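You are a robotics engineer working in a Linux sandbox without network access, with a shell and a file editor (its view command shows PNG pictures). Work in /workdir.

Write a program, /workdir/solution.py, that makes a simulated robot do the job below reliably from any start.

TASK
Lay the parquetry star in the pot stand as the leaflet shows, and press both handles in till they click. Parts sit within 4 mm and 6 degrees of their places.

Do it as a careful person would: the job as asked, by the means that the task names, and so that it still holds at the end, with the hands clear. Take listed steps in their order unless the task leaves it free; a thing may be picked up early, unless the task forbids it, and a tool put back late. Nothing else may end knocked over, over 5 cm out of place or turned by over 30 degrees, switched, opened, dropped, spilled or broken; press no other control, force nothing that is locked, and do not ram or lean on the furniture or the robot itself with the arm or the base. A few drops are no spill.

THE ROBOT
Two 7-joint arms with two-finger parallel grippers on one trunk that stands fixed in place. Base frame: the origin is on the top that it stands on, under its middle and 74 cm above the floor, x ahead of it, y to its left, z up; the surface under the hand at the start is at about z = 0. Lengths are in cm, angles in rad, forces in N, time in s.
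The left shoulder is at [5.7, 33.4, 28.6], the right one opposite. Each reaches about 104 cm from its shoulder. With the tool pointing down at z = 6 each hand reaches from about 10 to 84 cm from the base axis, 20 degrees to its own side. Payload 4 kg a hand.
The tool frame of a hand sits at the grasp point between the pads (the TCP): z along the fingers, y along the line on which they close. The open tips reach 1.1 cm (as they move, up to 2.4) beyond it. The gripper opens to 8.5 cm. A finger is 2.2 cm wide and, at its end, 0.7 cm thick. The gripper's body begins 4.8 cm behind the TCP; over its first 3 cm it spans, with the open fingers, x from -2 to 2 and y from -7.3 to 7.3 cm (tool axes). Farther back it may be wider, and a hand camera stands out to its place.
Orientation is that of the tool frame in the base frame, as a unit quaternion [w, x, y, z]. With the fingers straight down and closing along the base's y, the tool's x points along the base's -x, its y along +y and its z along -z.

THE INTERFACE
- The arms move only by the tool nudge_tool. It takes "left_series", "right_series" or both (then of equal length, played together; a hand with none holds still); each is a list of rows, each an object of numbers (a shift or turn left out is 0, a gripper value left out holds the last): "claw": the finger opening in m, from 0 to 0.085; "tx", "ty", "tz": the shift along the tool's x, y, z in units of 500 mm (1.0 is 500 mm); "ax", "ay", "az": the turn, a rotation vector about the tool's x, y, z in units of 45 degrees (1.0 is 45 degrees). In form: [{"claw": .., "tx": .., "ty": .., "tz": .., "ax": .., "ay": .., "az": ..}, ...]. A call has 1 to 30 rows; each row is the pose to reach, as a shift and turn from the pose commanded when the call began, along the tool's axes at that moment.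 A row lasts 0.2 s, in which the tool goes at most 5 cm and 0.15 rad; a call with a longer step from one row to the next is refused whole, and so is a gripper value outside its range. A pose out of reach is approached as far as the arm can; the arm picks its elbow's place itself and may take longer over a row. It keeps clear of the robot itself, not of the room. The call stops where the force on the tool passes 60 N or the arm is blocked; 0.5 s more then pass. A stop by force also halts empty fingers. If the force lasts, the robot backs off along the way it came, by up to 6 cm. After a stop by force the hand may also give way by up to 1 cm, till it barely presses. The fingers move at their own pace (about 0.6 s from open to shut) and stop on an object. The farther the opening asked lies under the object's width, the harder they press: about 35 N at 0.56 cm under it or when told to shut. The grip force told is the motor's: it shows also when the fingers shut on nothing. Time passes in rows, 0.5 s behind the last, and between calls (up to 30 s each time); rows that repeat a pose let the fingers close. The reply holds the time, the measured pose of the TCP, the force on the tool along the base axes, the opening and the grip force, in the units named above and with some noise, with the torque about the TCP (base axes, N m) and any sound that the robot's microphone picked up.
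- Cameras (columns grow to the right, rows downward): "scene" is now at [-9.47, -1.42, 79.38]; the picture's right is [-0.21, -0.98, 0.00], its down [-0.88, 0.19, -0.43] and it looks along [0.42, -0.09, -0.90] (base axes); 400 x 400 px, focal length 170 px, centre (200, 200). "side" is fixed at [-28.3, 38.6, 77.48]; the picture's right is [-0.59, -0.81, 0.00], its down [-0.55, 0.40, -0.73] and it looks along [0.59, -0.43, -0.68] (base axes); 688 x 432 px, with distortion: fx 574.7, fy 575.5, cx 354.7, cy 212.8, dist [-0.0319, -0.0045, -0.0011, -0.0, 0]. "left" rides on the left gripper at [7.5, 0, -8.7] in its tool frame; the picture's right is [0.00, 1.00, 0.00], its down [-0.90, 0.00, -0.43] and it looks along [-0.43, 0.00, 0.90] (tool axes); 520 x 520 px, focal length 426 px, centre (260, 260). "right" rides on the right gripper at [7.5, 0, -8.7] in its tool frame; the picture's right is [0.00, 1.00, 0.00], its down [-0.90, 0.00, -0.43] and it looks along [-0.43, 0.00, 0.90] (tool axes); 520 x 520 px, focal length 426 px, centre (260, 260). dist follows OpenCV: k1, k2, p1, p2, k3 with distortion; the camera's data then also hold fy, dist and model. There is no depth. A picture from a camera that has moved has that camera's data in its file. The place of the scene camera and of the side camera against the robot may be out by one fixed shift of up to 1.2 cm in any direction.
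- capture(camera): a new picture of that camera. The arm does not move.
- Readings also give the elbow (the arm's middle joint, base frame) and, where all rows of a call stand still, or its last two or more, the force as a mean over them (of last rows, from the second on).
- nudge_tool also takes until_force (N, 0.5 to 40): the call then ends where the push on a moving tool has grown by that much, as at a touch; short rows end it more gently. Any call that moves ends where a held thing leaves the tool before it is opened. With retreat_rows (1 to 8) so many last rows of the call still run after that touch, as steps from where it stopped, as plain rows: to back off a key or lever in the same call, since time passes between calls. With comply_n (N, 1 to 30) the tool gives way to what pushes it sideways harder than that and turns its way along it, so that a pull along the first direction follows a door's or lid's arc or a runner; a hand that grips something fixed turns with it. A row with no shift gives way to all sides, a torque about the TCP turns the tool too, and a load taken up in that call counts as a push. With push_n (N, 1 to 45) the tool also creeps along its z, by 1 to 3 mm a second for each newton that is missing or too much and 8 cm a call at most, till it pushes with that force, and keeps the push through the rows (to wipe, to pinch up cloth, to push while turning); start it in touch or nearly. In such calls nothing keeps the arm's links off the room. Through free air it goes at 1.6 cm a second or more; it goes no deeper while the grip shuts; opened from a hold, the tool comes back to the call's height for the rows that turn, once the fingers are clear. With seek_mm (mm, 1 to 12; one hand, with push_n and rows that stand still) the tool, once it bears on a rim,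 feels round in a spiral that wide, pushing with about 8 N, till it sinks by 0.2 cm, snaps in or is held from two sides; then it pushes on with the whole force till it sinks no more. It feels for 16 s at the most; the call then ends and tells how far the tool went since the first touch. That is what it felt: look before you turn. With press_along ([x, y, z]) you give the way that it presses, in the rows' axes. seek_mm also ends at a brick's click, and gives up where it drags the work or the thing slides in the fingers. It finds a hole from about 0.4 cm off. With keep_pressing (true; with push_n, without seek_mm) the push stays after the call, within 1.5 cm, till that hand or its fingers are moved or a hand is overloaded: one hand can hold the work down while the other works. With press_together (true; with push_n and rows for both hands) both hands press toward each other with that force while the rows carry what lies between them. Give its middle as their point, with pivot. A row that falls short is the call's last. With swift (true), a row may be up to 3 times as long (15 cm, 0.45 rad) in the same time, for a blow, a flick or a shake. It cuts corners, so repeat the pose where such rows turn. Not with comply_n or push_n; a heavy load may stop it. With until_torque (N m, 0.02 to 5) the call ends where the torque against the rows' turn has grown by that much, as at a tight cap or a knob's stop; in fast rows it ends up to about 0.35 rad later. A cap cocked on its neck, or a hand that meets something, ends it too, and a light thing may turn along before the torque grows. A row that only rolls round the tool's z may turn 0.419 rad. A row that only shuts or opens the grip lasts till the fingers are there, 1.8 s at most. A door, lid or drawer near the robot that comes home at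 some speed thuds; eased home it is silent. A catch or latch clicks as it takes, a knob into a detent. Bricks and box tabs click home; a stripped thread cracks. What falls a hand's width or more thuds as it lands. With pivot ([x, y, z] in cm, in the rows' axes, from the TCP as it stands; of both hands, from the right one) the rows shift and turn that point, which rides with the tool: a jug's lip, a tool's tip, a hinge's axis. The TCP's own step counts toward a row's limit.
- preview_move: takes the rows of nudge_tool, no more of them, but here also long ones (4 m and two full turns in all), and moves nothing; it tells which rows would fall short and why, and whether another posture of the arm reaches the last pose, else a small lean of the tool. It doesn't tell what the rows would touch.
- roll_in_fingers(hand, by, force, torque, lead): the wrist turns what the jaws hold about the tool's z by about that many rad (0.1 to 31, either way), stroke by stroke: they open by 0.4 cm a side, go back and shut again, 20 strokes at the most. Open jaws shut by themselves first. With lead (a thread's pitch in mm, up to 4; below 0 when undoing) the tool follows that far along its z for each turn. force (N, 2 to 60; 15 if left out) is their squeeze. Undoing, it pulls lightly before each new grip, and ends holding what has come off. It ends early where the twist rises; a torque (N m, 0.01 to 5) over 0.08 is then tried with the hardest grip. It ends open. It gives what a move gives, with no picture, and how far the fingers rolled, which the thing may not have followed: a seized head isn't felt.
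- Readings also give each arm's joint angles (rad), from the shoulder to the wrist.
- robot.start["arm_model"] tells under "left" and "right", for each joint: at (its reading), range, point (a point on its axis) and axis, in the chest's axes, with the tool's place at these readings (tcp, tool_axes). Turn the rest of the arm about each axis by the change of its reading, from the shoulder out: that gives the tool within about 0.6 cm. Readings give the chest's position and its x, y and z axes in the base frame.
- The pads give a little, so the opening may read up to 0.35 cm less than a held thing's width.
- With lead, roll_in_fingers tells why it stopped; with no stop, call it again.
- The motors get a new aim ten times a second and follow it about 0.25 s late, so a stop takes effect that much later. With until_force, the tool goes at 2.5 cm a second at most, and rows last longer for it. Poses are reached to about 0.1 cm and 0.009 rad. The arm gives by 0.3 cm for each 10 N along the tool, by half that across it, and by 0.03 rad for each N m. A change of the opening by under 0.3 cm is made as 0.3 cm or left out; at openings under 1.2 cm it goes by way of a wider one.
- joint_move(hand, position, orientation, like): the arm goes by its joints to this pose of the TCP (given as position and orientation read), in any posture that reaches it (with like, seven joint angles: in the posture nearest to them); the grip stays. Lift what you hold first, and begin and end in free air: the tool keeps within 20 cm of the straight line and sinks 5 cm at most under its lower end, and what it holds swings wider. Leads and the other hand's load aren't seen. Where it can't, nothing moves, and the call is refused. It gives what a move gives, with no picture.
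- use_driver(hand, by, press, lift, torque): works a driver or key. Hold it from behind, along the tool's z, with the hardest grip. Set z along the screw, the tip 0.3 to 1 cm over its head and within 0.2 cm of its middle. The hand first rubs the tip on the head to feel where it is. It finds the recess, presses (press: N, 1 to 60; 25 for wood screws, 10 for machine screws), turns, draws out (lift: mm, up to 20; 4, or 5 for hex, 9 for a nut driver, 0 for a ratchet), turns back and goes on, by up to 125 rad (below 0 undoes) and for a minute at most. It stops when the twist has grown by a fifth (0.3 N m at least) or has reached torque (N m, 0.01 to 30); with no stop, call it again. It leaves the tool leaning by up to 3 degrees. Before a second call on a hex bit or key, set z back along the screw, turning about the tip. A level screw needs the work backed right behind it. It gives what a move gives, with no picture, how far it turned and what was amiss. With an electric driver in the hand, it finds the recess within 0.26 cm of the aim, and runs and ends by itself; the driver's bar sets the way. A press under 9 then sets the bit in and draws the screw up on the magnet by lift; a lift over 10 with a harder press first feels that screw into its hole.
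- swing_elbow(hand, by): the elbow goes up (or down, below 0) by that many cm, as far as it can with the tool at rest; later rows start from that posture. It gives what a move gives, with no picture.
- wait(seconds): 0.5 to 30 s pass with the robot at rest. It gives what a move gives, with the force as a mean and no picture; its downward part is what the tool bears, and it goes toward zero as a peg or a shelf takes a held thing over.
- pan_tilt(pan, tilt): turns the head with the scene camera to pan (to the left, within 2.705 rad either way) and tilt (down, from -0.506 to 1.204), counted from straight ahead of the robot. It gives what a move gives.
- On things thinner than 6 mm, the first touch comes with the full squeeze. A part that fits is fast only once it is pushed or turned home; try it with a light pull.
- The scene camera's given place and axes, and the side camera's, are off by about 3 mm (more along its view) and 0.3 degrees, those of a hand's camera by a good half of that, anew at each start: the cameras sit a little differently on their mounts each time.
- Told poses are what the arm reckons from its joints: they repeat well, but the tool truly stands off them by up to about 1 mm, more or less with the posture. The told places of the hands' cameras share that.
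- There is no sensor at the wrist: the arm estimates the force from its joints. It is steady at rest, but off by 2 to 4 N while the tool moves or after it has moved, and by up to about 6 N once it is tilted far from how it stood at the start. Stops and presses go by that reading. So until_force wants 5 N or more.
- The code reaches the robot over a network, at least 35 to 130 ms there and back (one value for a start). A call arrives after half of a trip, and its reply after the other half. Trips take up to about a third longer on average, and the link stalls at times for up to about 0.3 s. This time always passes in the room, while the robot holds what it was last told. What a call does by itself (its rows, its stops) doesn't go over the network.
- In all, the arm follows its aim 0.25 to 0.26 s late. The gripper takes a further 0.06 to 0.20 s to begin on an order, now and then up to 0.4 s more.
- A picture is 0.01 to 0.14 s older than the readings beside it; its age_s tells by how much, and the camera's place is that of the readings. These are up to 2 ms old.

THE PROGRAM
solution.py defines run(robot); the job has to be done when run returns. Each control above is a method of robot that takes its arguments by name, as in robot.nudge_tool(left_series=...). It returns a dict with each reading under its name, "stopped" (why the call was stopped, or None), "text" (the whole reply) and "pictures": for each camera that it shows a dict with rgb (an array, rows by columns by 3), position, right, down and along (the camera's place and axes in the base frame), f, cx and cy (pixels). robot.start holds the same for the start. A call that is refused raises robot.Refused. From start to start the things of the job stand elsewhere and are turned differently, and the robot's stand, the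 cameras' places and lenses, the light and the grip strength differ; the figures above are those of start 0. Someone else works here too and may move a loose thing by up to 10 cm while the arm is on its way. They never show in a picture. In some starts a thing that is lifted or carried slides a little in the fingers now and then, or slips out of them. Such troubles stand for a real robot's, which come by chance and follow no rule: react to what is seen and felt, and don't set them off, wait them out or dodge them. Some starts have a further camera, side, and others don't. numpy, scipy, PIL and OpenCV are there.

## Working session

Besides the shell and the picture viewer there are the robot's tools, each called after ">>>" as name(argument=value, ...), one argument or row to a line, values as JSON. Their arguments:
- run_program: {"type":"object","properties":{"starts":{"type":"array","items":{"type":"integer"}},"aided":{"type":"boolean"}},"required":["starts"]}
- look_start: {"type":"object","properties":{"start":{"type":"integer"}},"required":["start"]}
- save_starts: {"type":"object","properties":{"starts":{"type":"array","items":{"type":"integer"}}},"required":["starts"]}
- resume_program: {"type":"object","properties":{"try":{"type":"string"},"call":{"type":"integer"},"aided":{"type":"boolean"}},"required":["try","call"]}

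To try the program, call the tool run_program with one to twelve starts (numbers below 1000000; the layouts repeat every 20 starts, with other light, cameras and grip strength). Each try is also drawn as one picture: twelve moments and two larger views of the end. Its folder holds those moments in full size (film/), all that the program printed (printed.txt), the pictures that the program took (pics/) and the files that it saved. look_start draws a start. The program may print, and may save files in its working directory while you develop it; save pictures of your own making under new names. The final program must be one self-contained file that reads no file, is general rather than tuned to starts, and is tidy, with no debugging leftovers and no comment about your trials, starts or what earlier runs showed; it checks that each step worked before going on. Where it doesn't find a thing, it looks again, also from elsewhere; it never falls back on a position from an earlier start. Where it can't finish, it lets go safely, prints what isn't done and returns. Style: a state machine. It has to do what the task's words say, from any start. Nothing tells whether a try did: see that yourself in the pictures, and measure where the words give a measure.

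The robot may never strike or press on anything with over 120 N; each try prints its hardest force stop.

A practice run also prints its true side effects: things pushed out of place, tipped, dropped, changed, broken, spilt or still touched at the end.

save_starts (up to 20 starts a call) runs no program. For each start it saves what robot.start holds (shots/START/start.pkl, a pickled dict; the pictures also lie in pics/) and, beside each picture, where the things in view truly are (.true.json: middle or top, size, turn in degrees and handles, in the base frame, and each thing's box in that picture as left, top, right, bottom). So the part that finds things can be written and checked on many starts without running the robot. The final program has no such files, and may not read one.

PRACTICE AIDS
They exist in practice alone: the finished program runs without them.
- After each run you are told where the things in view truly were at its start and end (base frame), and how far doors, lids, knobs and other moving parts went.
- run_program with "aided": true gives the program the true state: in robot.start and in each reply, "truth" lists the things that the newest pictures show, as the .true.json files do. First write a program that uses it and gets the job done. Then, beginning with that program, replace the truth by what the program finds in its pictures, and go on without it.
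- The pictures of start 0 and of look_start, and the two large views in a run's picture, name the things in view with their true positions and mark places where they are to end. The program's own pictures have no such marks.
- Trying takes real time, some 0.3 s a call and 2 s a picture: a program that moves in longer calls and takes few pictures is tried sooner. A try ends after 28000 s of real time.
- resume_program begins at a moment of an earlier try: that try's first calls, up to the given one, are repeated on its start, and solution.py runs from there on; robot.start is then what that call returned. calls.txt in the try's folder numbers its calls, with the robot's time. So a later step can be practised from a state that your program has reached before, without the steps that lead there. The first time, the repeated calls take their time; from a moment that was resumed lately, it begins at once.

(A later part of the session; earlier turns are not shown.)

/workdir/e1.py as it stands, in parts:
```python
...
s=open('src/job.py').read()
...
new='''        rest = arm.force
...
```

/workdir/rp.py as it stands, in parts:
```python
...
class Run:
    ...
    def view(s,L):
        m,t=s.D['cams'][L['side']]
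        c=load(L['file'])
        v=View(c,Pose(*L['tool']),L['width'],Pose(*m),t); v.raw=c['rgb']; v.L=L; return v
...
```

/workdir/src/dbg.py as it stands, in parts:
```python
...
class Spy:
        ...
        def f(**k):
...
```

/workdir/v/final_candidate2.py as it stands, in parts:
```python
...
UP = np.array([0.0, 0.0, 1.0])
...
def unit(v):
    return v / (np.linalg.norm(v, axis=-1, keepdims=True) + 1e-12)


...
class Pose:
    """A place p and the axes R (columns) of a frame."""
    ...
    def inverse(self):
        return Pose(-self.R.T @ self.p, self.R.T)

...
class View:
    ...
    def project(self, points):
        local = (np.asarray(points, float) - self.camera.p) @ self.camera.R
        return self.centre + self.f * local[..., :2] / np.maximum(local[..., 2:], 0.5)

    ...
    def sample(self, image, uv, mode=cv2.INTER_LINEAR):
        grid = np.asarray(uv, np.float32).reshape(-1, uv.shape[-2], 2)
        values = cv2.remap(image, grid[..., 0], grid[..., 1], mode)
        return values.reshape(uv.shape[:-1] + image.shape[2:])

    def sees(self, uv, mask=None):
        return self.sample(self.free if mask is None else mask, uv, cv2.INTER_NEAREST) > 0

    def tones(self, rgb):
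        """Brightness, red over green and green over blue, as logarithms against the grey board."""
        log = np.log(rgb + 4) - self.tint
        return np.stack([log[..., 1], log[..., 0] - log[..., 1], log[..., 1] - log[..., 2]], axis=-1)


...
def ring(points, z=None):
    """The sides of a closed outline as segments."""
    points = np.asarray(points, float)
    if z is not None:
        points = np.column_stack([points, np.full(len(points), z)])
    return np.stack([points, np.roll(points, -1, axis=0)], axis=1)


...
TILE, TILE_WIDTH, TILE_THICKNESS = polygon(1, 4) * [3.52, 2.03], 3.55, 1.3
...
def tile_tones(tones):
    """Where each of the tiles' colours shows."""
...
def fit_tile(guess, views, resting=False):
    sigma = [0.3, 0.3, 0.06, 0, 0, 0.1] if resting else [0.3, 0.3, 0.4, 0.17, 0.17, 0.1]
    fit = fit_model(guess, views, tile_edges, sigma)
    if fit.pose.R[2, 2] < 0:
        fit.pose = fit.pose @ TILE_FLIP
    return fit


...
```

```bash
cd /workdir && cat > y7.py <<'E'
from rp import *
from multiprocessing import Pool
def one(name):
    try: R=Run(name)
    except Exception: return []
    out=[]
    for l in R.looks:
        if l['state'] in ('approach',) and l['kind']=='cream' and Pose(*l['pose']).tilt<.1:
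            v=R.view(l); f=fit_tile(Pose(*l['pose']),[v],True)
            if f.match<.8: continue
            eye=f.pose.inverse()(v.camera.p)
            for a,b in ring(TILE,0.):
                if unit(np.cross(b-a,UP))@unit(eye-a)>.25:
                    P=np.array([a+(b-a)*t-z*UP for t in np.linspace(.2,.8,7) for z in (.4,.65,.9)]); uv=v.project(f.pose(P)); s=v.sees(uv)
                    if s.all(): out.append(np.median(v.tones(v.sample(cv2.blur(v.rgb,(5,5)),uv)),axis=0))
    return out
names=[d.split('/')[1] for d in sorted(glob.glob('runs/*/looks.pkl'))]
seen={n.split('start')[1]:n for n in names if int(n[:3])>=20 and os.path.exists(f'runs/{n}/log.txt') and 'retract' in open(f'runs/{n}/log.txt').readline()}
with Pool(2) as P: X=np.array(sum(P.map(one,list(seen.values())),[]))
b,r,y=X.T; pink,warm=r-y,r+y
old=tile_tones(X)['cream']; new=(r+.35*y<.298)&(y>.1)&(pink>-.3)&(b>-1.15)
print(len(X),old.mean(),new.mean(),(old|new).mean()); print(np.percentile(X,[1,10,50,90,99],axis=0))
E
OMP_NUM_THREADS=1 OPENBLAS_NUM_THREADS=1 timeout 560 python y7.py
```

```text
304 0.9144736842105263 0.8519736842105263 0.9210526315789473
[[-1.15  0.02  0.14]
 [-0.97  0.06  0.17]
 [-0.77  0.11  0.25]
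 [-0.47  0.21  0.36]
 [-0.29  0.29  0.45]]
```

```bash
cd /workdir && ls && cat build.sh && wc -l src/*.py && cat src/parts.py
```

```text
all.txt
base.py
build.sh
cal.py
dv.py
e1.py
e2.py
ed.py
ev.py
f.sh
held.pkl
held.py
held2.py
held3.py
held_new.pkl
held_old.pkl
lg.sh
lib.py
mk_held.py
mont.py
pics
rp.py
runs
shots
solution.py
src
start0
t1.py
t10.py
t11.py
t12.py
t13.py
t14.py
t15.py
t16.py
t17.py
t2.py
t3.py
t4.py
t5.py
t6.py
t7.py
t8.py
t9.py
tiles_held.py
tones.pkl
u1.py
u2.py
u3.py
u4.py
u5.py
u6.py
v
w1.py
w2.py
w3.py
w4.py
w5.py
w6.py
w7.py
w8.py
x1.py
x2.py
x3.py
x4.py
x5.py
x6.py
x7.py
y1.py
y2.py
y3.py
y4.py
y5.py
y6.py
y7.py
#!/bin/sh
cd /workdir/src && cat geom.py arm.py vision.py parts.py scene.py plan.py job.py $1 > ../solution.py && cd .. && python -c "import solution"
   231 src/arm.py
    83 src/dbg.py
   105 src/geom.py
   621 src/job.py
   265 src/parts.py
   249 src/plan.py
   385 src/scene.py
   283 src/vision.py
  2222 total


# ---------------------------------------------------------------- the things of the job

def rectangle(x0, x1, y0, y1):
    return np.array([(x0, y0), (x1, y0), (x1, y1), (x0, y1)], float)


def polygon(radius, corners):
    return np.array([radius * heading(2 * np.pi * k / corners)[:2] for k in range(corners)])


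def prism(outline, bottom, top=0.0):
    return np.vstack([ring(outline, z)[:, 0] for z in (bottom, top)])


def rod(*rings):
    """Points on circles about the z axis, each given by its height and radius."""
    return np.vstack([ring(polygon(radius, 14), z)[:, 0] for z, radius in rings])


TABLE = Grid((4, -76), (70, 78), 0.4)
BOARD, BOARD_TOP = rectangle(-13.5, 13.5, -35, 35), 0.9
WORK_AREA = (31, 58)
HOLDERS, HOLDER_TOP = [rectangle(-4, 4, y - 1.25, y + 1.25) for y in (-31.2, 31.2)], 2.3
LEAFLET = np.array([(x, y, z) for x, z in ((0, 0), (19.3, 0), (19.3, 26.5)) for y in (-21, 21)])

STAND_TOP, STAND_DEPTH, STAND_HEIGHT = 2.6, 0.68, 1.7
RIM_INSIDE, RIM_OUTSIDE = polygon(8.44, 6), polygon(9.78, 6)
TABS = [s * rectangle(-3.98, 3.98, 8.47, 11.15) for s in (1, -1)]
HOLE_LINE, PEG_SPACING = 9.81, 4.8

TILE, TILE_WIDTH, TILE_THICKNESS = polygon(1, 4) * [3.52, 2.03], 3.55, 1.3
TILE_BODY, TILE_FLIP = [prism(TILE, -TILE_THICKNESS)], Pose(-TILE_THICKNESS * UP, rot_x(np.pi))

BAR_LENGTH, BAR_WIDTH, COLLAR, PEG_END = 7.0, 1.2, 2.9, 4.0
HANDLE = [rod((-3.5, 0.33), (-3.23, 0.6), (3.23, 0.6), (3.5, 0.33)) @ rot_x(np.pi / 2)]
HANDLE += [piece + (0, side * PEG_SPACING / 2, 0) for side in (-1, 1) for piece in (
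    rod((0, 0.37), (-COLLAR, 0.37)), rod((-2.42, 0.37), (-2.68, 0.65), (-COLLAR, 0.65)),
    rod((-COLLAR, 0.23), (0.08 - PEG_END, 0.23), (-PEG_END, 0.15)))]


def finger_edges(width):
    tip, edges = finger_reach(width), []
    for s in (-1, 1):
        inner, rubber, outer = s * (width / 2 + np.array([0, 0.142, 0.654]))
        edges += [[(1.1, outer, tip - 3.5), (1.1, outer, tip - 0.45)],
                  [(1.1, rubber, tip - 3.5), (1.1, rubber, tip - 0.45)],
                  [(1.1, rubber + 0.06 * s, tip - 3.75), (1.1, outer - 0.04 * s, tip - 3.75)],
                  [(-1.1, inner, tip - 3.55), (-1.1, inner, tip - 0.6)],
                  [(0.6, inner, tip), (-0.5, inner, tip)]]
    return np.array(edges)


def camera_mount(views):
    """How a hand camera sits off its told place, from the fingers in the mean of its pictures."""
    view = copy.copy(views[0])
    view.rgb, view.free = np.mean([v.rgb for v in views], axis=0), view.whole
    told = Pose(view.camera.p, view.tool.R)
    edges = (told.inverse() @ view.tool)(finger_edges(view.width))
    fit = max((fit_model(told.moved(depth * view.camera.R[:, 2]), [view], lambda eye: edges, [0.17] * 3 + [0.002] * 3,
                         told.R, (20, 6, 3)) for depth in (0, -0.35, 0.35, -0.7, 0.7)), key=lambda fit: fit.match)
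    return view.tool.inverse() @ told @ fit.pose.inverse() @ view.tool, fit.match


def board_tint(views):
    """A camera's colour for the grey board, which is the cooler of the two colours near the robot."""
    tops = [TABLE.from_above(view, BOARD_TOP) for view in views]
    log = np.log(np.vstack([rgb[seen & (TABLE.xy[..., 0] < 40)] for rgb, seen in tops]) + 4)
    warm = np.clip((log[:, 0] - log[:, 2] + 1) * 80, 0, 255).astype(np.uint8)
    cool = warm < np.median(warm[warm >= np.percentile(warm, 50)]) - 30
    return np.median(log[cool], axis=0)


def warmth(tones):
    """1 on wood, 0 on the grey board and on paper."""
    return np.clip((tones[..., 1] + tones[..., 2] - 0.15) / 0.25, 0, 1)


def find_board(views):
    score, yaw = TABLE.search(TABLE.mosaic(views, BOARD_TOP, lambda t: 0.5 - warmth(t)), [BOARD],
                              BOARD + 2 * np.sign(BOARD), rad(np.arange(-20, 21, 2)))
    for guess in TABLE.peaks(score, yaw, BOARD_TOP, 0.3, 30)[:1]:
        fit = fit_model(guess, views, lambda eye: ring(BOARD, 0.0), [0.5, 0.5, 0, 0, 0, 0.02])
        if fit.match > 0.6:
            return fit.pose
    return None


def find_leaflet(views, board):
    """The middle of the leaflet's lower edge, with x pointing to its back."""
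    paper = TABLE.mosaic(views, 0.0, lambda t: (t[..., 0] > -0.3) * (1 - warmth(t)))
    paper[TABLE.cover(board(ring(BOARD + 0.5 * np.sign(BOARD), 0.0)[:, 0]))] = 0
    score, yaw = TABLE.search(paper, [rectangle(0, 2.4, -21, 21)], rectangle(-2.4, 2.4, -24, 24),
                              board.yaw + rad(np.arange(-30, 31, 1.5)))
    edges = LEAFLET[[(0, 1), (0, 4), (1, 5)],]
    for guess in TABLE.peaks(score, yaw, 0.0, 0.35, 30)[:1]:
        return fit_model(guess, views, lambda eye: edges, [0.4, 0.7, 0, 0, 0, 0.02]).pose
    return None


def stand_edges(eye):
    outer = prism_edges(RIM_OUTSIDE, -STAND_HEIGHT, 0.03, eye)
    edges = [trimmed(outer[np.abs(outer[:, 0, 1] - outer[:, 1, 1]) > 1], 0.3),
             trimmed(prism_edges(RIM_INSIDE[::-1], -STAND_DEPTH, 0.03, eye), 0.3)]
    for tab in TABS:
        sides = prism_edges(tab, -STAND_HEIGHT, 0.03, eye)
        edges.append(trimmed(sides[np.abs(sides[:, :, 1]).mean(axis=1) > 9], 0.15))
    edges += [ring(polygon(0.32, 6) + (x * PEG_SPACING / 2, y * HOLE_LINE), 0.0) for x in (-1, 1) for y in (-1, 1)]
    return np.vstack(edges)


def fit_stand(guess, views, hiding=(), slack=0.25):
    sigma = [slack, slack, 0.08, 0.002, 0.002, slack / 8]
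    fit = fit_model(Pose([*guess.p[:2], STAND_TOP], guess.R), views, stand_edges, sigma,
                    reaches=(8 + 40 * slack, 6, 4), hiding=hiding)
    x, y, z = fit.pose.p
    fit.pose = Pose([x, y, np.clip(z, STAND_TOP - 0.1, STAND_TOP + 0.1)], rot_z(fit.pose.yaw))
    return fit


def find_stand(views, yaw=0.0):
    """The stand's fit, with its x axis the nearer of the two ways to `yaw`."""
    score, yaws = TABLE.search(TABLE.mosaic(views, STAND_TOP, warmth), [RIM_OUTSIDE, *TABS], polygon(13, 16),
                               yaw + rad(np.arange(-90, 90, 4)))
    fits = [fit_stand(guess, views, slack=0.5) for guess in TABLE.peaks(score, yaws, STAND_TOP, 0.2, 6)[:3]]
    return max((fit for fit in fits if fit.match > 0.55), key=lambda fit: fit.match, default=None)


def tile_edges(eye):
    if eye[2] < -TILE_THICKNESS / 2:
        return TILE_FLIP(tile_edges(TILE_FLIP(eye)))
    if unit(eye)[2] > 0.3:
        return trimmed(prism_edges(TILE, -TILE_THICKNESS, 0.08, eye), 0.3)
    down = TILE_THICKNESS * UP
    faces = [(a, b, b - down, a - down) for a, b in ring(TILE, 0.0) if np.cross(b - a, UP) @ (eye - a) > 0]
    return trimmed(np.vstack([ring(face) for face in faces] + [ring(TILE, 0.0)] * int(eye[2] > 0)), 0.2)


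def tile_top_edges(eye):
    return trimmed(prism_edges(TILE, None, 0.06, eye), 0.3)


def brassness(tones):
    return np.clip((tones[..., 2] - tones[..., 1] - 0.15) / 0.3, 0, 1)


def tile_tones(tones):
    """Where each of the tiles' colours shows."""
    bright, red, yellow = np.moveaxis(tones, -1, 0)
    warm, pink = red + yellow, red - yellow
    return {"red": (pink > 0.36) & (red > 0.42),
            "black": (pink < 0.17) & ((pink > 0.025) & (warm < 0.3) & (bright < 0.4) | (warm < 0.6) & (bright < -1.35)),
            "cream": (pink + warm / 2 < 0.145) & (warm > 0.12) & (abs(pink + 0.14) < 0.16) & (bright > -1.15)}


def colour_patches(view):
    """For each kind of part, the pixels of its colour."""
    patches = {kind: ndimage.binary_opening(ndimage.binary_closing(pixels), np.ones((5, 5)))
               for kind, pixels in tile_tones(view.tones(cv2.blur(view.rgb, (5, 5)))).items()}
    brass = (brassness(view.tones(view.rgb)) > 0.5) & (view.rgb[..., 0] > 25)
    patches["handle"] = ndimage.binary_opening(brass, np.ones((3, 3)))
    return {kind: ndimage.binary_fill_holes(pixels & (view.free > 0)) for kind, pixels in patches.items()}


def tile_colour(pose, views):
    """The colour of most of the face of a tile at this pose, or None."""
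    spots = pose([a * np.append(TILE[0], 0) + b * np.append(TILE[1], 0)
                  for a in np.linspace(-0.7, 0.7, 9) for b in np.linspace(-0.7, 0.7, 9) if abs(a) + abs(b) < 0.75])
    tones = []
    for view in views:
        uv = view.project(spots)
        tones += list(view.tones(view.sample(cv2.blur(view.rgb, (5, 5)), uv))[view.sees(uv)])
    if len(tones) < 10:
        return None
    shares = tile_tones(np.array(tones))
    colour = max(shares, key=lambda name: shares[name].mean())
    return colour if shares[colour].mean() > 0.6 else None


def stands_out(pose, views):
    """Whether a tile at this pose differs from what lies beside it along all the sides that are seen."""
    sides = trimmed(ring(TILE, 0.0), 0.6)
    along = sides[:, 1:] - sides[:, :1]
    spots, out = sides[:, :1] + np.linspace(0, 1, 9)[:, None] * along, np.cross(unit(along), UP)
    contrast = np.full(4, -1.0)
    for view in views:
        inner, outer = (np.hstack([view.project(pose(spots + k * out)) for k in ks]) for ks in ((-.35, -.6), (.25, .5)))
        steps = (view.tones(view.sample(view.rgb, inner)) - view.tones(view.sample(view.rgb, outer))) * [0.3, 1, 1]
        for k, seen in enumerate(view.sees(inner) & view.sees(outer)):
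            if seen.mean() > 0.4:
                contrast[k] = max(contrast[k], np.linalg.norm(np.median(steps[k][seen], axis=0)))
    return np.all(np.abs(contrast) > 0.045)


def tile_guesses(view, z=2.0):
    """Places where the view shows four edges in the shape of a tile."""
    middle = view.back(view.centre, z)
    half = 0.7 * np.linalg.norm(middle - view.camera.p)
    grid = Grid(middle - half, middle + half, 0.15)
    rgb, seen = grid.from_above(view, z)
    seen = cv2.erode(seen.astype(np.uint8), np.ones((3, 3)))[..., None]
    log = np.log(rgb + 20)
    dx, dy = (cv2.Sobel(log, -1, *order, scale=1 / 8) * seen for order in ((0, 1), (1, 0)))
    angles, lines = rad(np.arange(0, 180, 7.5)), []
    for angle in angles:
        c, s = np.cos(angle), np.sin(angle)
        ends = np.round(16 * (10 + 10 * np.array([[s, c], [-s, -c]]))).astype(int).tolist()
        kernel = cv2.line(np.zeros((21, 21), np.uint8), *ends, 255, 1, cv2.LINE_AA, 4).astype(np.float32)
        slope = cv2.filter2D(c * dy - s * dx, -1, kernel / kernel.sum())
        size = np.mean(slope ** 2, axis=-1)
        lines.append(cv2.dilate(size / (size + 0.035 ** 2), np.ones((3, 3))))
    scores = []
    for k, angle in enumerate(angles):
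        sides = []
        for turned in (-4, 4):
            way = heading(angle - rad(7.5 * turned))[:2] * np.linalg.norm(TILE[0] - TILE[1]) / 2
            for shift in (way, -way):
                sides.append(np.roll(lines[(k + turned) % len(lines)], np.round(shift / grid.cell).astype(int), (0, 1)))
        scores.append((np.mean(sides, axis=0) + np.min(sides, axis=0)) / 2)
    return grid.peaks(np.max(scores, axis=0), angles[np.argmax(scores, axis=0)], z, 0.3, 1.2)


def fit_tile(guess, views, resting=False):
    sigma = [0.3, 0.3, 0.06, 0, 0, 0.1] if resting else [0.3, 0.3, 0.4, 0.17, 0.17, 0.1]
    fit = fit_model(guess, views, tile_edges, sigma)
    if fit.pose.R[2, 2] < 0:
        fit.pose = fit.pose @ TILE_FLIP
    return fit


def silhouette(solids, eye):
    """The outline of convex solids as seen from `eye`, as segments with the solids on their left."""
    axes = turn(swing(UP, unit(np.vstack(solids).mean(axis=0) - eye)))

    def flat(points):
        local = (points - eye) @ axes
        return (100 * local[..., :2] / local[..., 2:]).astype(np.float32)

    hulls = [solid[cv2.convexHull(flat(solid), returnPoints=False)[::-1, 0]] for solid in solids]
    edges = []
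    for hull in hulls:
        others = [flat(other) for other in hulls if other is not hull]
        for a, b in ring(hull):
            cuts = np.linspace(a, b, 2 + int(np.linalg.norm(b - a) / 0.6))
            edges += [pair for pair in zip(cuts, cuts[1:]) if all(
                cv2.pointPolygonTest(other, flat(np.mean(pair, axis=0)).tolist(), True) < -0.3 for other in others)]
    return np.array(edges)


def fit_handle(guess, views, sigma=(0.4, 0.4, 0.4, 0.2, 0.2, 0.2), axes=np.eye(3), reaches=(12, 5, 4)):
    images = [brassness(view.tones(view.rgb)) for view in views]

    def find_edges(pose, reach):
        outlines = [silhouette(HANDLE, pose.inverse()(view.camera.p)) for view in views]
        return [Edges(view, pose, outline, reach, image=shown) for view, outline, image in zip(views, outlines, images)
                for shown in ((image, None) if reach > 4 else (None,))]

    return fit_pose(guess, find_edges, sigma, axes, reaches)


def fit_loose_handle(guess, views, resting=False):
    if resting:
        return fit_handle(guess, views, (0.5, 0.5, 0.04, 0, 0, 0.15))
    return fit_handle(guess, views, (0.6, 0.6, 0.6, 0.2, 0.2, 0.2), reaches=(24, 12, 5, 4))
```

```bash
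cd /workdir && cat y6.py && cat ed.py
```

```text
from y5 import *
def new(tones):
    bright, red, yellow = np.moveaxis(tones, -1, 0)
    warm, pink = red + yellow, red - yellow
    return {"red": (pink > 0.36) & (red > 0.42),
            "black": (pink < 0.17) & ((pink > 0.025) & (yellow < 0.1) & (bright < 0.4) | (warm < 0.6) & (bright < -1.2)),
            "cream": (red + 0.35 * yellow < 0.298) & (yellow > 0.1) & (bright > -1.0)}
rng_=np.random.default_rng(0)
for name,f in (('old',tile_tones),('new',new)):
    for sd in (0.0,0.015):
        X=T[:,None]+rng_.normal(size=(len(T),40,3))*sd
        S={k:v.mean(1)>.6 for k,v in f(X).items()}
        print(name,sd,' | '.join(f"{k}: "+' '.join(f"{c[0]}{S[c][lab==k].sum()}" for c in S)+f"/{(lab==k).sum()}" for k in col))
m=np.char.endswith(lab,'black'); B=T[m]
for lo,hi in ((-3,-2),(-2,-1.5),(-1.5,-1.2),(-1.2,-.9),(-.9,-.5),(-.5,0),(0,1)):
    b=B[(B[:,0]>lo)&(B[:,0]<=hi)]
    if len(b): print(lo,hi,len(b),'pink',np.percentile(b[:,1]-b[:,2],[0,1,50,100]),'y',np.percentile(b[:,2],[0,50,99,100]))
for k in ('cream','floor','red'): print(k,'bright',np.percentile(T[np.char.endswith(lab,k),0],[0,.1,1,50]))
def sub(p,a,b,n=1):
    p='/workdir/src/'+p; s=open(p).read(); assert s.count(a)>=1,(p,a); open(p,'w').write(s.replace(a,b) if n==0 else s.replace(a,b,n))
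def between(p,a,b,new):
    p='/workdir/src/'+p; s=open(p).read(); i=s.index(a); j=s.index(b,i) if b else len(s); open(p,'w').write(s[:i]+new+s[j:])
```

```bash
cd /workdir && cat src/job.py
```

```text
# ---------------------------------------------------------------- the job

class Job:
    """A state machine: each state is a method that returns the next state."""

    STEP_LIMIT, SURVEY_LIMIT, BUMP_LIMIT, TRY_LIMIT = 420, 7, 3, 6

    def __init__(self, robot):
        self.robot = robot
        self.arms = [Arm(robot, side) for side in ("left", "right")]
        self.scene = Scene(self.arms)
        self.planner = Planner(self.scene, self.arms)
        self.task = self.thing = self.place = None
        self.holding = self.inspected = self.way_is_free = self.stand_is_lost = False
        self.surveys = self.bumps = 0

    def run(self):
        state = self.retract
        for _ in range(self.STEP_LIMIT):
            if state == self.finish or self.bumps >= self.BUMP_LIMIT:
                break
            try:
                state = state()
            except (self.robot.Refused, ValueError, cv2.error):
                state = self.put_aside if self.holding else self.survey
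        self.finish()

    # ------------------------------------------------------------ moving about

    def park(self, arm):
        """Moves the hand out to its own side, short of the wall on the left, and tells whether it is there."""
        side, board = np.sign(arm.shoulder[1]), self.scene.board
        x, y, _ = arm.shoulder + 28 * heading(side * rad(72))
        pose = hand_down((x, min(y, board.p[1] + 70 if board else 54), 32), side * rad(30))
        if np.linalg.norm(arm.pose.p - pose.p) > 3:
            self.travel(arm, pose, claw=OPEN, lowest=32)
        return np.linalg.norm(arm.pose.p - pose.p) < 6

    def travel(self, arm, goal, claw=None, lowest=0.0, via=()):
        """Goes to the goal over everything that is in the way, as low as that allows; by the corners if it can."""
        if arm is self.planner.busy and not self.way_is_free:
            return False
        if lowest > arm.aim.p[2] and flat_distance(arm.aim.p, arm.shoulder * [1, -1, 1]) < 25:
            self.come_out(arm)
        points = hand_points(max(arm.width, claw or 0))
        if self.holding and arm is self.task.arm:
            points = np.vstack([points, self.task.hold(self.task.thing.points())])
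        if abs(arm.joints[2]) > 0.6:
            arm.raise_elbow()
        for corners in (via, ()) if via else [()]:
            way = self.lowest_way(arm, arm.way(arm.aim, arm.joints, goal, corners), points, lowest)
            if way:
                return self.unhindered(arm, arm.follow(way, claw=claw) or arm.catch_up(goal))
        if self.scene.stand and not arm.can_rise(arm.aim) and self.come_free(arm, points):
            return self.travel(arm, goal, claw, lowest, via)
        if self.holding and arm is self.task.arm and not self.task.swings:
            return False
        return self.unhindered(arm, self.swing(arm, goal, points, claw, lowest))

    def lowest_way(self, arm, way, points, lowest):
        """The way raised just clear of everything, or None where the arm could not follow that."""
        start, goal = way[0], way[-1]
        for height in np.arange(max(lowest, min(start.p[2], goal.p[2])), 42, 1.0):
            raised = [arm.lifted(pose, height) for pose in way]
            if self.clear(raised, points, 0.9):
                whole = [arm.lifted(start, min(height, 14)), *raised, arm.lifted(goal, min(height, 14)), goal]
                return whole if arm.keeps_wrist(raised, arm.joints) and arm.can_follow(whole) else None
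        return None

    def come_out(self, arm):
        """Brings a hand from beside the other arm to the middle of the table, where it has room to rise."""
        p = np.array([32.0, 0.0, 14.0])
        self.travel(arm, hand_down(p, arm.aim.yaw + arm.bearing(p) - arm.bearing(arm.aim.p)))

    def come_free(self, arm, points):
        """Edges a hand that the robot's own body keeps from rising to where it can, and tells whether it is there."""
        room, side = self.scene.room(), np.sign(arm.shoulder[1])
        gap = min(0.5, room.gap(arm.aim(points)) - 0.05)
        for length, (x, y, z) in itertools.product((3, 6, 10), ((1, 1, 1), (1, 0, 1), (0, 1, 1), (1, 1, 0.3))):
            pose = arm.aim.moved(length * np.array([x, side * y, z]))
            swept = np.vstack([step(points) for step in arm.steps([pose], 1.0, 1.0)])
            if room.gap(swept) > gap and arm.can_rise(pose):
                return self.unhindered(arm, arm.move(pose, until_force=15)) and arm.can_rise(arm.aim)
        return False

    def unhindered(self, arm, arrived):
        """Passes on whether a move arrived, and counts those that something in the way has stopped."""
        self.bumps += bool(not arrived and arm.stopped and "left the tool" not in arm.stopped)
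        return arrived

    def swing(self, arm, goal, points, claw, lowest):
        """Goes to the goal by the joints, higher up, where a straight way would lock the wrist."""
        final = arm.posture(goal)
        for height in np.arange(max(lowest, 16), 42, 5.0):
            start, end = arm.lifted(arm.aim, height), arm.lifted(goal, height)
            rise, descent = [arm.lifted(arm.aim, 14), start], [arm.lifted(goal, 14), goal]
            if final is None or arm.strain(end) == np.inf or not arm.can_follow(rise):
                continue
            if arm.follow(rise, claw=claw):
                joints = arm.posture(end, np.sign(final[5]))
                way = [arm.tool_at(q) for q in np.linspace(arm.joints, joints, 25)]
                if max(map(arm.overreach, way)) < 1.5 and self.clear(way, points, 2.9) and arm.swing_to(end, joints):
                    return arm.can_follow(descent) and arm.follow(descent)
            if arm.stopped:
                break
        return False

    def clear(self, way, points, margin):
        """Whether the way passes over all that is known or may stand in a holder, and over the stand's height."""
        if self.scene.stand is None:
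            return min(pose.p[2] for pose in way) >= 28
        swept = np.vstack([pose(points) for pose in way])
        room = self.scene.room(full_holders=not (self.holding and self.task.thing.is_handle))
        return swept[:, 2].min() > 3.1 + margin and room.gap(swept) > margin

    def take_over(self, arm):
        """Gets the other arm out of this one's way."""
        self.planner.busy = arm
        self.way_is_free = all(self.park(other) for other in self.arms if other is not arm)

    def overview(self, arm, p, height, count=2):
        """Views of the point from above, with the hand turned another way for each; it leans only where it must."""
        views, room, yaw = [], self.scene.room(), arm.aim.yaw
        across = np.cross(heading(arm.bearing(p)), UP)
        for lean, z, turned in itertools.product(rad([0, 22, -22]), (height, height + 8),
                                                 rad([0, 40, -40, 80, -80, 120, -120, 160, -160])):
            pose = Pose(p * [1, 1, 0], turn(lean * across) @ hand_down(p, yaw + turned).R).backed(z)
            if (len(views) < count and all(abs(wrap(pose.yaw - view.tool.yaw)) > rad(70) for view in views)
                    and arm.strain(pose) < 1.2 and room.gap(pose(hand_points(OPEN))) > 1
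                    and self.travel(arm, pose, claw=None if self.holding else OPEN)):
                views.append(arm.look())
        return views

    def effort(self, arm, pose):
        return arm.strain(pose) + 0.4 * (arm is not self.planner.busy)

    def take_best(self, poses):
        """The arm and the pose, of those given, that go together best; the other arm makes way."""
        arm, pose = min(itertools.product(self.arms, poses), key=lambda pair: self.effort(*pair))
        self.take_over(arm)
        return arm, pose

    def look_over(self, p, height):
        """Views of the point from three sides, by the arm that reaches there best or else by the other."""
        poses = [hand_down(p * [1, 1, 0] + 14 * UP, yaw) for yaw in rad([0, 60, -60])]
        for arm in sorted(self.arms, key=lambda arm: min(self.effort(arm, pose) for pose in poses)):
            self.take_over(arm)
            views = self.overview(arm, p, height, count=3)
            if views:
                return views
        return []

    # ------------------------------------------------------------ states

    def retract(self):
        """Draws both hands in, level, so that the arms can rise without meeting the shelf."""
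        for arm in self.arms:
            p = np.minimum(arm.aim.p, [34, np.inf, np.inf])
            arm.move(Pose(p, rot_z(arm.bearing(p) - arm.bearing(arm.aim.p)) @ arm.aim.R))
        return self.survey

    def survey(self):
        """Sweeps both hand cameras over the table and finds everything on it."""
        scene = self.scene
        if self.surveys == self.SURVEY_LIMIT:
            return self.finish
        shift = np.array([(0, 0, 0), (4, -7, -2), (-3, 2, -3), (5, -3, 0)][self.surveys % 4])
        self.surveys += 1
        self.planner.refused.clear()
        views = []
        for arm, stations in zip(self.arms, ((52, 36, 20, 4), (-58, -42, -26, -10))):
            self.take_over(arm)
            own = [arm.look() for y in stations
                   if self.travel(arm, hand_down(shift + (37, y, 33), 0.0, rad(-15)), claw=OPEN, lowest=33)]
            if arm.tint is None:
                mount, match = camera_mount(own) if len(own) > 2 else (None, 0)
                if match < 0.6:
                    return self.survey
                arm.mount, arm.tint = mount, board_tint(own)
                own = [view.corrected(arm.mount, arm.tint) for view in own]
            views += own
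        scene.board = find_board(views) or scene.board
        scene.leaflet = (scene.board and find_leaflet(views, scene.board)) or scene.leaflet
        stand = scene.leaflet and find_stand(views, scene.stand.yaw if scene.stand else 0.0)
        if not stand:
            return self.survey
        scene.stand, self.stand_is_lost = stand.pose, False
        scene.scan(views)
        return self.inspect if any(scene.over_stand(thing) for thing in scene.loose) else self.choose

    def choose(self):
        """Finishes off the parts already laid; then picks the next part, or a way to get at it."""
        scene = self.scene
        if self.stand_is_lost:
            return self.survey
        for place in scene.places:
            if place.filled and not (place.true and place.home) and place.tries < self.TRY_LIMIT:
                self.place = place
                return self.press if place.kind == "handle" else self.slide if place.home else self.feel
        places = scene.open_places()
        if not places or (places[0].kind == "handle" and len(places) == 2 and not self.inspected):
            return self.finish if self.inspected else self.inspect
        self.task = self.planner.next_task()
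        if self.task:
            return self.approach
        if scene.half_laid():
            thing, self.place = scene.half_laid()
            self.place.seen = thing.pose
            scene.loose.remove(thing)
            return self.nudge
        self.thing = min(self.planner.wanted(), key=lambda thing: thing.failures, default=None)
        if self.thing is None:
            return self.survey
        self.thing.fail(0.5)
        return self.shove if self.thing.seen_closely else self.search

    def approach(self):
        """Looks at the part closely from two sides, since it may have been moved."""
        task, scene = self.task, self.scene
        arm, thing, grasp = task.arm, task.thing, task.grasp()
        self.thing = thing
        self.take_over(arm)
        room = scene.room()
        ways = thing.pose.R[:, 1] * [1, 1, 0], heading(arm.bearing(grasp.p))
        aside = [grasp.backed(9).moved(2 * UP + 6 * s * way) for way in ways for s in (1, -1)]
        first = min(aside, key=lambda pose: arm.strain(pose) + 9 * (room.gap(pose(hand_points(OPEN))) < 1.5)
                    + 0.5 * aside.index(pose))
        if not self.travel(arm, first, claw=OPEN):
            return self.refuse
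        views = [arm.look()]
        if not self.travel(arm, grasp.backed(5), claw=max(task.grip.opening, 6.0)):
            return self.refuse
        views.append(arm.look())
        scene.scan(views)
        if thing not in scene.loose:
            thing.fail(1.0, arm)
            return self.search
        usable = (self.planner.graspable(thing, task.grip, scene.room(without=thing))
                  and arm.strain(task.grasp()) < np.inf)
        shift = np.linalg.norm(task.grasp().p - grasp.p) + 5 * np.linalg.norm(rotvec(task.grasp().R @ grasp.R.T))
        if usable and shift < 3.5:
            return self.pick
        thing.fail(0.2)
        return self.choose

    def refuse(self):
        """Notes a grip that the arm could not get to, or could not get away with."""
        self.planner.refused.add((self.task.arm, self.task.thing, self.task.grip))
        self.task.thing.fail(3.0 if self.task.arm.stopped else 0.3, self.task.arm)
        return self.choose

    def search(self):
        """Looks around where a part was last, after it has been moved, has slipped or can't be taken."""
        scene, p = self.scene, self.thing.pose.p
        views = self.look_over(p, 19.0)
        if not views:
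            return self.survey
        scene.refit_stand(views)
        scene.scan(views)
        for thing in scene.loose:
            thing.seen_closely = flat_distance(thing.pose.p, p) < 6
        return self.inspect if flat_distance(p, scene.stand.p) < 15 else self.choose

    def shove(self):
        """Pushes a part that no grip fits into the open, or else takes a neighbour away."""
        shove = self.planner.shove(self.thing)
        if shove is None and not self.thing.is_handle and rad(5) < self.thing.pose.tilt < rad(45):
            return self.drag
        if shove is None or self.thing.failures % 3 >= 2:
            self.task = self.planner.make_room(self.thing)
            if self.task or shove is None:
                return self.approach if self.task else self.survey
        arm = shove.arm
        self.take_over(arm)
        if not self.travel(arm, shove.start.moved(3.5 * UP), claw=0):
            self.planner.refused.add((arm, self.thing, "shove"))
            return self.choose
        arm.grip(0)
        if arm.move(shove.start, until_force=7, step=1.0):
            arm.move(shove.end, until_force=10, step=0.5)
            arm.move(arm.aim.moved(0.5 * unit(shove.start.p - shove.end.p)))
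        arm.move(arm.aim.moved(4 * UP))
        return self.search

    def drag(self):
        """Draws a leaning tile that is hemmed in up its slope, with the finger tips pressing on its top."""
        pose = self.thing.pose
        arm, touch = self.reach_over(pose.p + 0.7 * np.tan(pose.tilt) * UP)
        if touch is not None:
            arm.move(touch.moved(-0.8 * UP), until_force=6, step=0.2)
            pressed = arm.aim.moved(-0.2 * UP)
            arm.follow([pressed, pressed, pressed.moved(-2.5 * unit(pose.R[:, 2] * [1, 1, 0]))], step=0.2)
< truncated lines 295-321 >
... arm.grip(grip.width - 0.6)
            self.holding = abs(arm.width - grip.width) < 0.3
            task.hold = task.taken = Pose((arm.pose.inverse() @ task.thing.pose).p * [1, 0, 1], task.hold.R)
        if self.holding and arm.move(arm.aim.moved(2.5 * UP), step=1.0) and self.still_held():
            self.scene.loose.remove(task.thing)
            return self.carry if task.place else self.put_aside
        task.thing.fail(1.0, arm)
        self.let_go(grip.opening)
        return self.search

    def still_held(self):
        arm = self.task.arm
        self.task.thing.pose = arm.pose @ self.task.hold
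        return abs(arm.width - self.task.grip.width) < 0.3

    def let_go(self, opening):
        arm = self.task.arm
        arm.grip(opening)
        self.holding = False
        arm.move(arm.aim.backed(4), step=1.5)

    def lost(self):
        """The part has left the fingers."""
        self.still_held()
        self.holding = False
        self.scene.missing.append(self.task.thing)
        self.task.arm.move(self.task.arm.aim.moved(3 * UP))
        return self.search

    def measure_hold(self, view):
        """Finds how the part sits in the fingers, as it was taken or slid since, and tells whether it is there."""
        task = self.task

        def fit(sigma, reaches, turned=0.0):
            guess = view.tool @ task.taken @ Pose([0, 0, 0], rot_y(turned))
            if task.thing.is_handle:
                return fit_handle(guess, [view], sigma, view.tool.R, reaches)
            return fit_model(guess, [view], tile_edges, sigma, view.tool.R, reaches)

        best = fit((0.1, 0.03, 0.04, 0.008, 0.1 if task.thing.is_handle else 0.012, 0.008), (10, 5, 3))
        others = [fit((0.4, 0.04, 0.3, 0.015, 0.15, 0.01), (30, 12, 5, 3))]
        if task.thing.is_handle:
            others += [fit((0.25, 0.12, 0.15, 0.04, 0.08, 0.02), (20, 10, 5, 3), a) for a in rad([0, 10, -10, 20, -20])]
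        slid = max(others, key=Fit.support)
        if slid.match > 0.55 and slid.support() > best.support() + 0.15 * best.count:
            best, task.taken = slid, view.tool.inverse() @ slid.pose
        if best.match > 0.55:
            task.hold = view.tool.inverse() @ best.pose
        return self.still_held() and best.match > 0.55

    def carry(self):
        """Brings the held part just above its place; a tile goes round the stand rather than over it.

        A handle stops a little outside its tab, which it would otherwise hide from the camera."""
        task, scene = self.task, self.scene
        arm, goal = task.arm, scene.stand @ task.goal
        hover = task.tool_for(goal.moved((2.8 if task.thing.is_handle else 2.6) * UP))
        outside = hover.moved(2.4 * unit((goal.p - scene.stand.p) * [1, 1, 0]))
        if task.thing.is_handle and arm.strain(outside) < np.inf:
            hover = outside
        straight = task.thing.is_handle or scene.over_stand(task.thing)
        arrived = self.travel(arm, hover, via=() if straight else scene.way_round(arm.aim.p, hover.p))
        if not self.still_held():
            return self.lost
        if not arrived:
            self.planner.refused.add((arm, task.place, round(hover.yaw)))
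            return self.put_aside
        return self.align

    def align(self):
        """Sees the held part and the stand in one picture."""
        task, scene = self.task, self.scene
        view = task.arm.look()
        if not self.measure_hold(view):
            return self.put_aside if self.still_held() else self.lost
        if not scene.refit_stand([view], task.thing.solids(), slack=0.25 if task.thing.is_handle else 0.08):
            return self.regain_stand
        tool = task.tool_for(scene.stand @ task.goal)
        if np.linalg.norm(rotvec(task.hold.R @ task.grip.tool.R)) > 0.2 or task.arm.strain(tool) == np.inf:
            return self.put_aside
        return self.insert if task.thing.is_handle else self.lay

    def regain_stand(self):
        """Looks for the stand from higher up, with the part still in the hand."""
        task, scene = self.task, self.scene
        task.thing.fail(0.5, task.arm)
        views = self.overview(task.arm, scene.stand.p, 26.0)
        if not self.still_held():
            return self.lost
        self.stand_is_lost = not scene.relocate_stand(views)
        return self.put_aside if self.stand_is_lost or task.thing.failures % 1.5 >= 1 else self.carry

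    def put_aside(self):
        """Sets the held part down on a free spot, or else back where it was; by a swing where nothing else does."""
        task, scene = self.task, self.scene
        arm = task.arm
        if task.place:
            task.thing.fail(0.5, task.arm)
        for goal in itertools.chain([] if task.place else [task.goal], self.planner.resting_poses(task), [task.origin]):
            hover = task.tool_for(goal.moved(2.5 * UP))
            arrived = arm.is_near(hover) or self.travel(arm, hover)
            if not self.still_held():
                return self.lost
            if arrived:
                self.measure_hold(arm.look())
                arm.move(task.tool_for(goal.moved(0.1 * UP)), until_force=7)
                self.still_held()
                self.let_go(min(OPEN, task.grip.width + 1.0))
                scene.loose.append(task.thing)
                return self.refuse if goal is task.origin else self.choose
        if task.swings:
            return self.finish
        task.swings = True
        return self.put_aside

    def lay(self):
        """Lowers the tile a little outside its place, slides it in till it is clear of the rim and lets it go."""
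        task, scene = self.task, self.scene
        arm, opening = task.arm, TILE_WIDTH + 0.7
        outward = unit(scene.stand.R @ task.goal.p * [1, 1, 0]) * (task.thing.kind != "cream")
        over_rim = (STAND_DEPTH + 0.15) * UP
        if not arm.move(task.tool_for((scene.stand @ task.goal).moved(over_rim + 0.9 * outward)), until_force=8):
            return self.withdraw
        view = arm.look()
        if not self.measure_hold(view):
            return self.withdraw
        scene.refit_stand([view], task.thing.solids(), slack=0.05)
        goal, room = scene.stand @ Pose(task.goal.p * [0.988, 0.988, 1], task.goal.R), scene.room()
        fingers = np.vstack([hand_points(TILE_WIDTH), hand_points(opening)])
        drop = next((z for z in np.arange(0.08, 1.1, 0.02)
                     if room.gap(task.tool_for(goal.moved(z * UP))(fingers)) > 0.14), None)
        if drop is None:
            return self.withdraw
        level = max(drop, over_rim[2]) * UP
        if not (arm.follow([task.tool_for(goal.moved(level + d * outward)) for d in (0.9, 0)], step=0.3)
                and arm.move_exactly(task.tool_for(goal.moved(drop * UP)), task.hold.p, step=0.3)):
            return self.withdraw
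        if not self.still_held():
            return self.lost
        self.let_go(opening)
        self.place, task.place.tries = task.place, 0
        return self.check

    def withdraw(self):
        """Lifts the part off its place to align it anew; every third time it is put aside for a new grip."""
        task = self.task
        task.arm.move(task.arm.aim.moved(2.5 * UP), step=1.0)
        if not self.still_held():
            return self.lost
        task.thing.fail(0.5, task.arm)
        return self.carry if task.thing.failures % 1.5 < 1 else self.put_aside

    def check(self):
        """Looks from two sides whether the tile has dropped into its place."""
        scene, place = self.scene, self.place
        p = (scene.stand @ place.pose).p
        views = self.overview(self.planner.busy, p, 11.0)
        self.inspected = False
        place.filled, place.home, place.perched = True, False, False
        if len(views) < 2 or not scene.refit_stand(views):
            return self.inspect
        scene.judge(place, views)
        return self.choose if place.filled else self.inspect

    def reach_over(self, p):
        """Brings shut fingers just above the point, and gives the arm and the tool's pose that touches it."""
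        yaws = self.planner.busy.aim.yaw + rad([0, 60, -60, 180])
        arm, touch = self.take_best([hand_down(p + finger_reach(0) * UP, yaw) for yaw in yaws])
        if not self.travel(arm, touch.moved(1.5 * UP), claw=0):
            return arm, None
        arm.grip(0)
        return arm, touch

    def slide(self):
        """Draws a tile that lies off its place there, with the finger tips pressing lightly on its top."""
        place = self.place
        place.tries += 1
        goal = self.scene.stand @ place.pose
        arm, touch = self.reach_over(np.append(place.seen.p[:2], STAND_TOP + place.pose.p[2]))
        if touch is None:
            return self.choose
        arm.move(touch.moved(-0.2 * UP), step=0.3, hold=2)
        shift, turned = (goal.p - place.seen.p) * [1, 1, 0], wrap(goal.yaw - place.seen.yaw, np.pi)
        arm.move(Pose(touch.p - 0.2 * UP + shift, rot_z(turned) @ touch.R), step=0.1, hold=1)
        arm.move(arm.aim.moved(2 * UP), step=1.0)
        return self.check

    def feel(self):
        """Presses lightly on the tile's outer part, which seats it and tells whether it is down."""
        place = self.place
        p = self.scene.stand(place.pose.p + (0.6 if place.kind == "red" else 1.2) * unit(place.pose.p * [1, 1, 0]))
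        arm, touch = self.reach_over(np.append(p[:2], STAND_TOP + place.pose.p[2]))
        if touch is None:
            place.tries += 1
            return self.choose
        arm.move(touch.moved(-0.2 * UP), step=0.3, hold=2)
        place.home = arm.pose.p[2] - touch.p[2] < 0.2
        arm.move(touch.moved(2 * UP), step=1.0)
        if place.home or not place.tries:
            return self.choose if place.home else self.nudge
        place.filled, place.perched = False, True
        return self.inspect

    def nudge(self):
        """Pushes a tile that rests on the rim or on a neighbour into its place, from behind."""
        scene, place = self.scene, self.place
        place.tries += 1
        goal = scene.stand @ place.pose
        shift = (goal.p - place.seen.p) * [1, 1, 0]
        way = unit(shift * (np.linalg.norm(shift) > 0.45) + 0.2 * unit((scene.stand.p - goal.p) * [1, 1, 0]))
        yaw = np.arctan2(way[1], way[0])
        along, across, _ = ((goal(TILE_POINTS) - goal.p) @ rot_z(yaw)).T
        p = goal.p + (along[np.abs(across) < 0.8].min() - 1.1 + 0.06 * place.tries) * way + (finger_reach(0) + 0.2) * UP
        arm, end = self.take_best([hand_down(p, yaw + turned) for turned in (0, np.pi)])
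        start = end.moved(-(1.0 + np.linalg.norm(shift)) * way)
        if self.travel(arm, start.moved(3 * UP), claw=0) and arm.move(start, until_force=7, step=1.0):
            arm.move(end, until_force=10, step=0.15)
            arm.move(arm.aim.moved(-way), step=0.5)
        arm.move(arm.aim.moved(3 * UP))
        return self.check

    def insert(self):
        """Feeds the handle's pegs into the holes of a tab, and lets go once it is down and still upright."""
        task, scene = self.task, self.scene
        arm, pegs = task.arm, [0, 0, -PEG_END]
        arm.heard = ""
        seat, free = scene.stand @ task.goal, PEG_END - COLLAR
        for offset in [np.zeros(3), *ring(polygon(0.2 if task.thing.failures % 1 else 0.13, 5), 0.0)[:, 0]]:
            above = seat.moved(offset + (free + 0.25) * UP)
            if offset.any() and not (arm.move(task.tool_for(above), step=0.5) and self.measure_hold(arm.look())):
                return self.withdraw
            if not arm.move_exactly(task.tool_for(above), task.hold(pegs), step=0.5):
                return self.withdraw
            tool = task.tool_for(seat.moved(offset))
            arm.move(tool.moved(0.1 * UP), until_force=6, step=0.15)
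            if not self.still_held():
                return self.lost
            if task.thing.pose.p[2] - seat.p[2] < 0.5:
                break
        else:
            return self.withdraw
        if not arm.heard_click() and self.measure_hold(arm.look()) and task.thing.pose.tilt > rad(8):
            return self.withdraw
        self.let_go(OPEN)
        task.place.filled = task.place.true = True
        task.place.home, task.place.tries = arm.heard_click(), 0
        return self.choose

    def press(self):
        """Presses on the middle of a handle's bar with shut fingers, ever harder till it clicks.

        The hand gives way to sideways loads. Where it meets nothing, the handle does not stand there."""
        scene, place = self.scene, self.place
        place.tries += 1
        self.inspected = False
        seat = scene.stand @ place.pose
        arm, above = self.take_best([seat @ hand_down(9 * UP, yaw) for yaw in (0, np.pi)])
        if not self.travel(arm, above, claw=OPEN):
            return self.choose
        view = arm.look()
        scene.refit_stand([view], slack=0.1)
        seat = scene.stand @ place.pose
        fit = fit_handle(seat, [view], (0.1, 0.1, 0.15, 0.03, 0.03, 0.02))
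        seen = fit.match > 0.55 and np.linalg.norm(fit.pose.p - seat.p) < 0.6
        if not (seen or place.seen):
            place.filled = False
            return self.inspect
        touch = Pose((fit.pose if seen else place.seen).p + (finger_reach(0) + BAR_WIDTH / 2) * UP, above.R)
        arm.heard = ""
        arm.move(touch.moved(1.5 * UP), claw=0, hold=4)
        rest = arm.force
        arm.move(touch.moved(-0.5 * UP), until_force=6, step=0.2)
        pushed = arm.aim
        for _ in range(20):
            load = arm.force - rest
            if arm.heard_click() or np.linalg.norm(load) > 50 or touch.p[2] - arm.pose.p[2] > 0.8:
                break
            arm.aim, pushed = pushed, pushed.moved(0.012 * load * [1, 1, 0] - 0.2 * UP)
            arm.move(pushed, hold=1)
        place.home, place.seen = arm.heard_click(), None
        place.filled = place.home or arm.force[2] - rest[2] > 7
        arm.move(touch.moved(4 * UP), step=1.0)
        return self.choose if place.filled else self.inspect

    def finish(self):
        """Sets down whatever is still held, parks both arms and tells what is not done."""
        if self.holding:
            self.task.arm.move(self.task.arm.aim.moved(-self.task.arm.aim.p[2] * UP), until_force=7)
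            self.let_go(OPEN)
        for arm in self.arms:
            self.park(arm)
        places = self.scene.places
        missing = [f"{sum(p.kind == kind and not p.filled for p in places)} {kind} not in place"
                   for kind in ORDER if any(p.kind == kind and not p.filled for p in places)]
        missing += ["a handle did not click" if p.kind == "handle" else f"a {p.kind} tile does not lie true"
                    for p in places if p.filled and not (p.true and p.home)]
        print("Not done: " + "; ".join(missing) if missing else "The star is laid and both handles have clicked.")


def run(robot):
    Job(robot).run()
```

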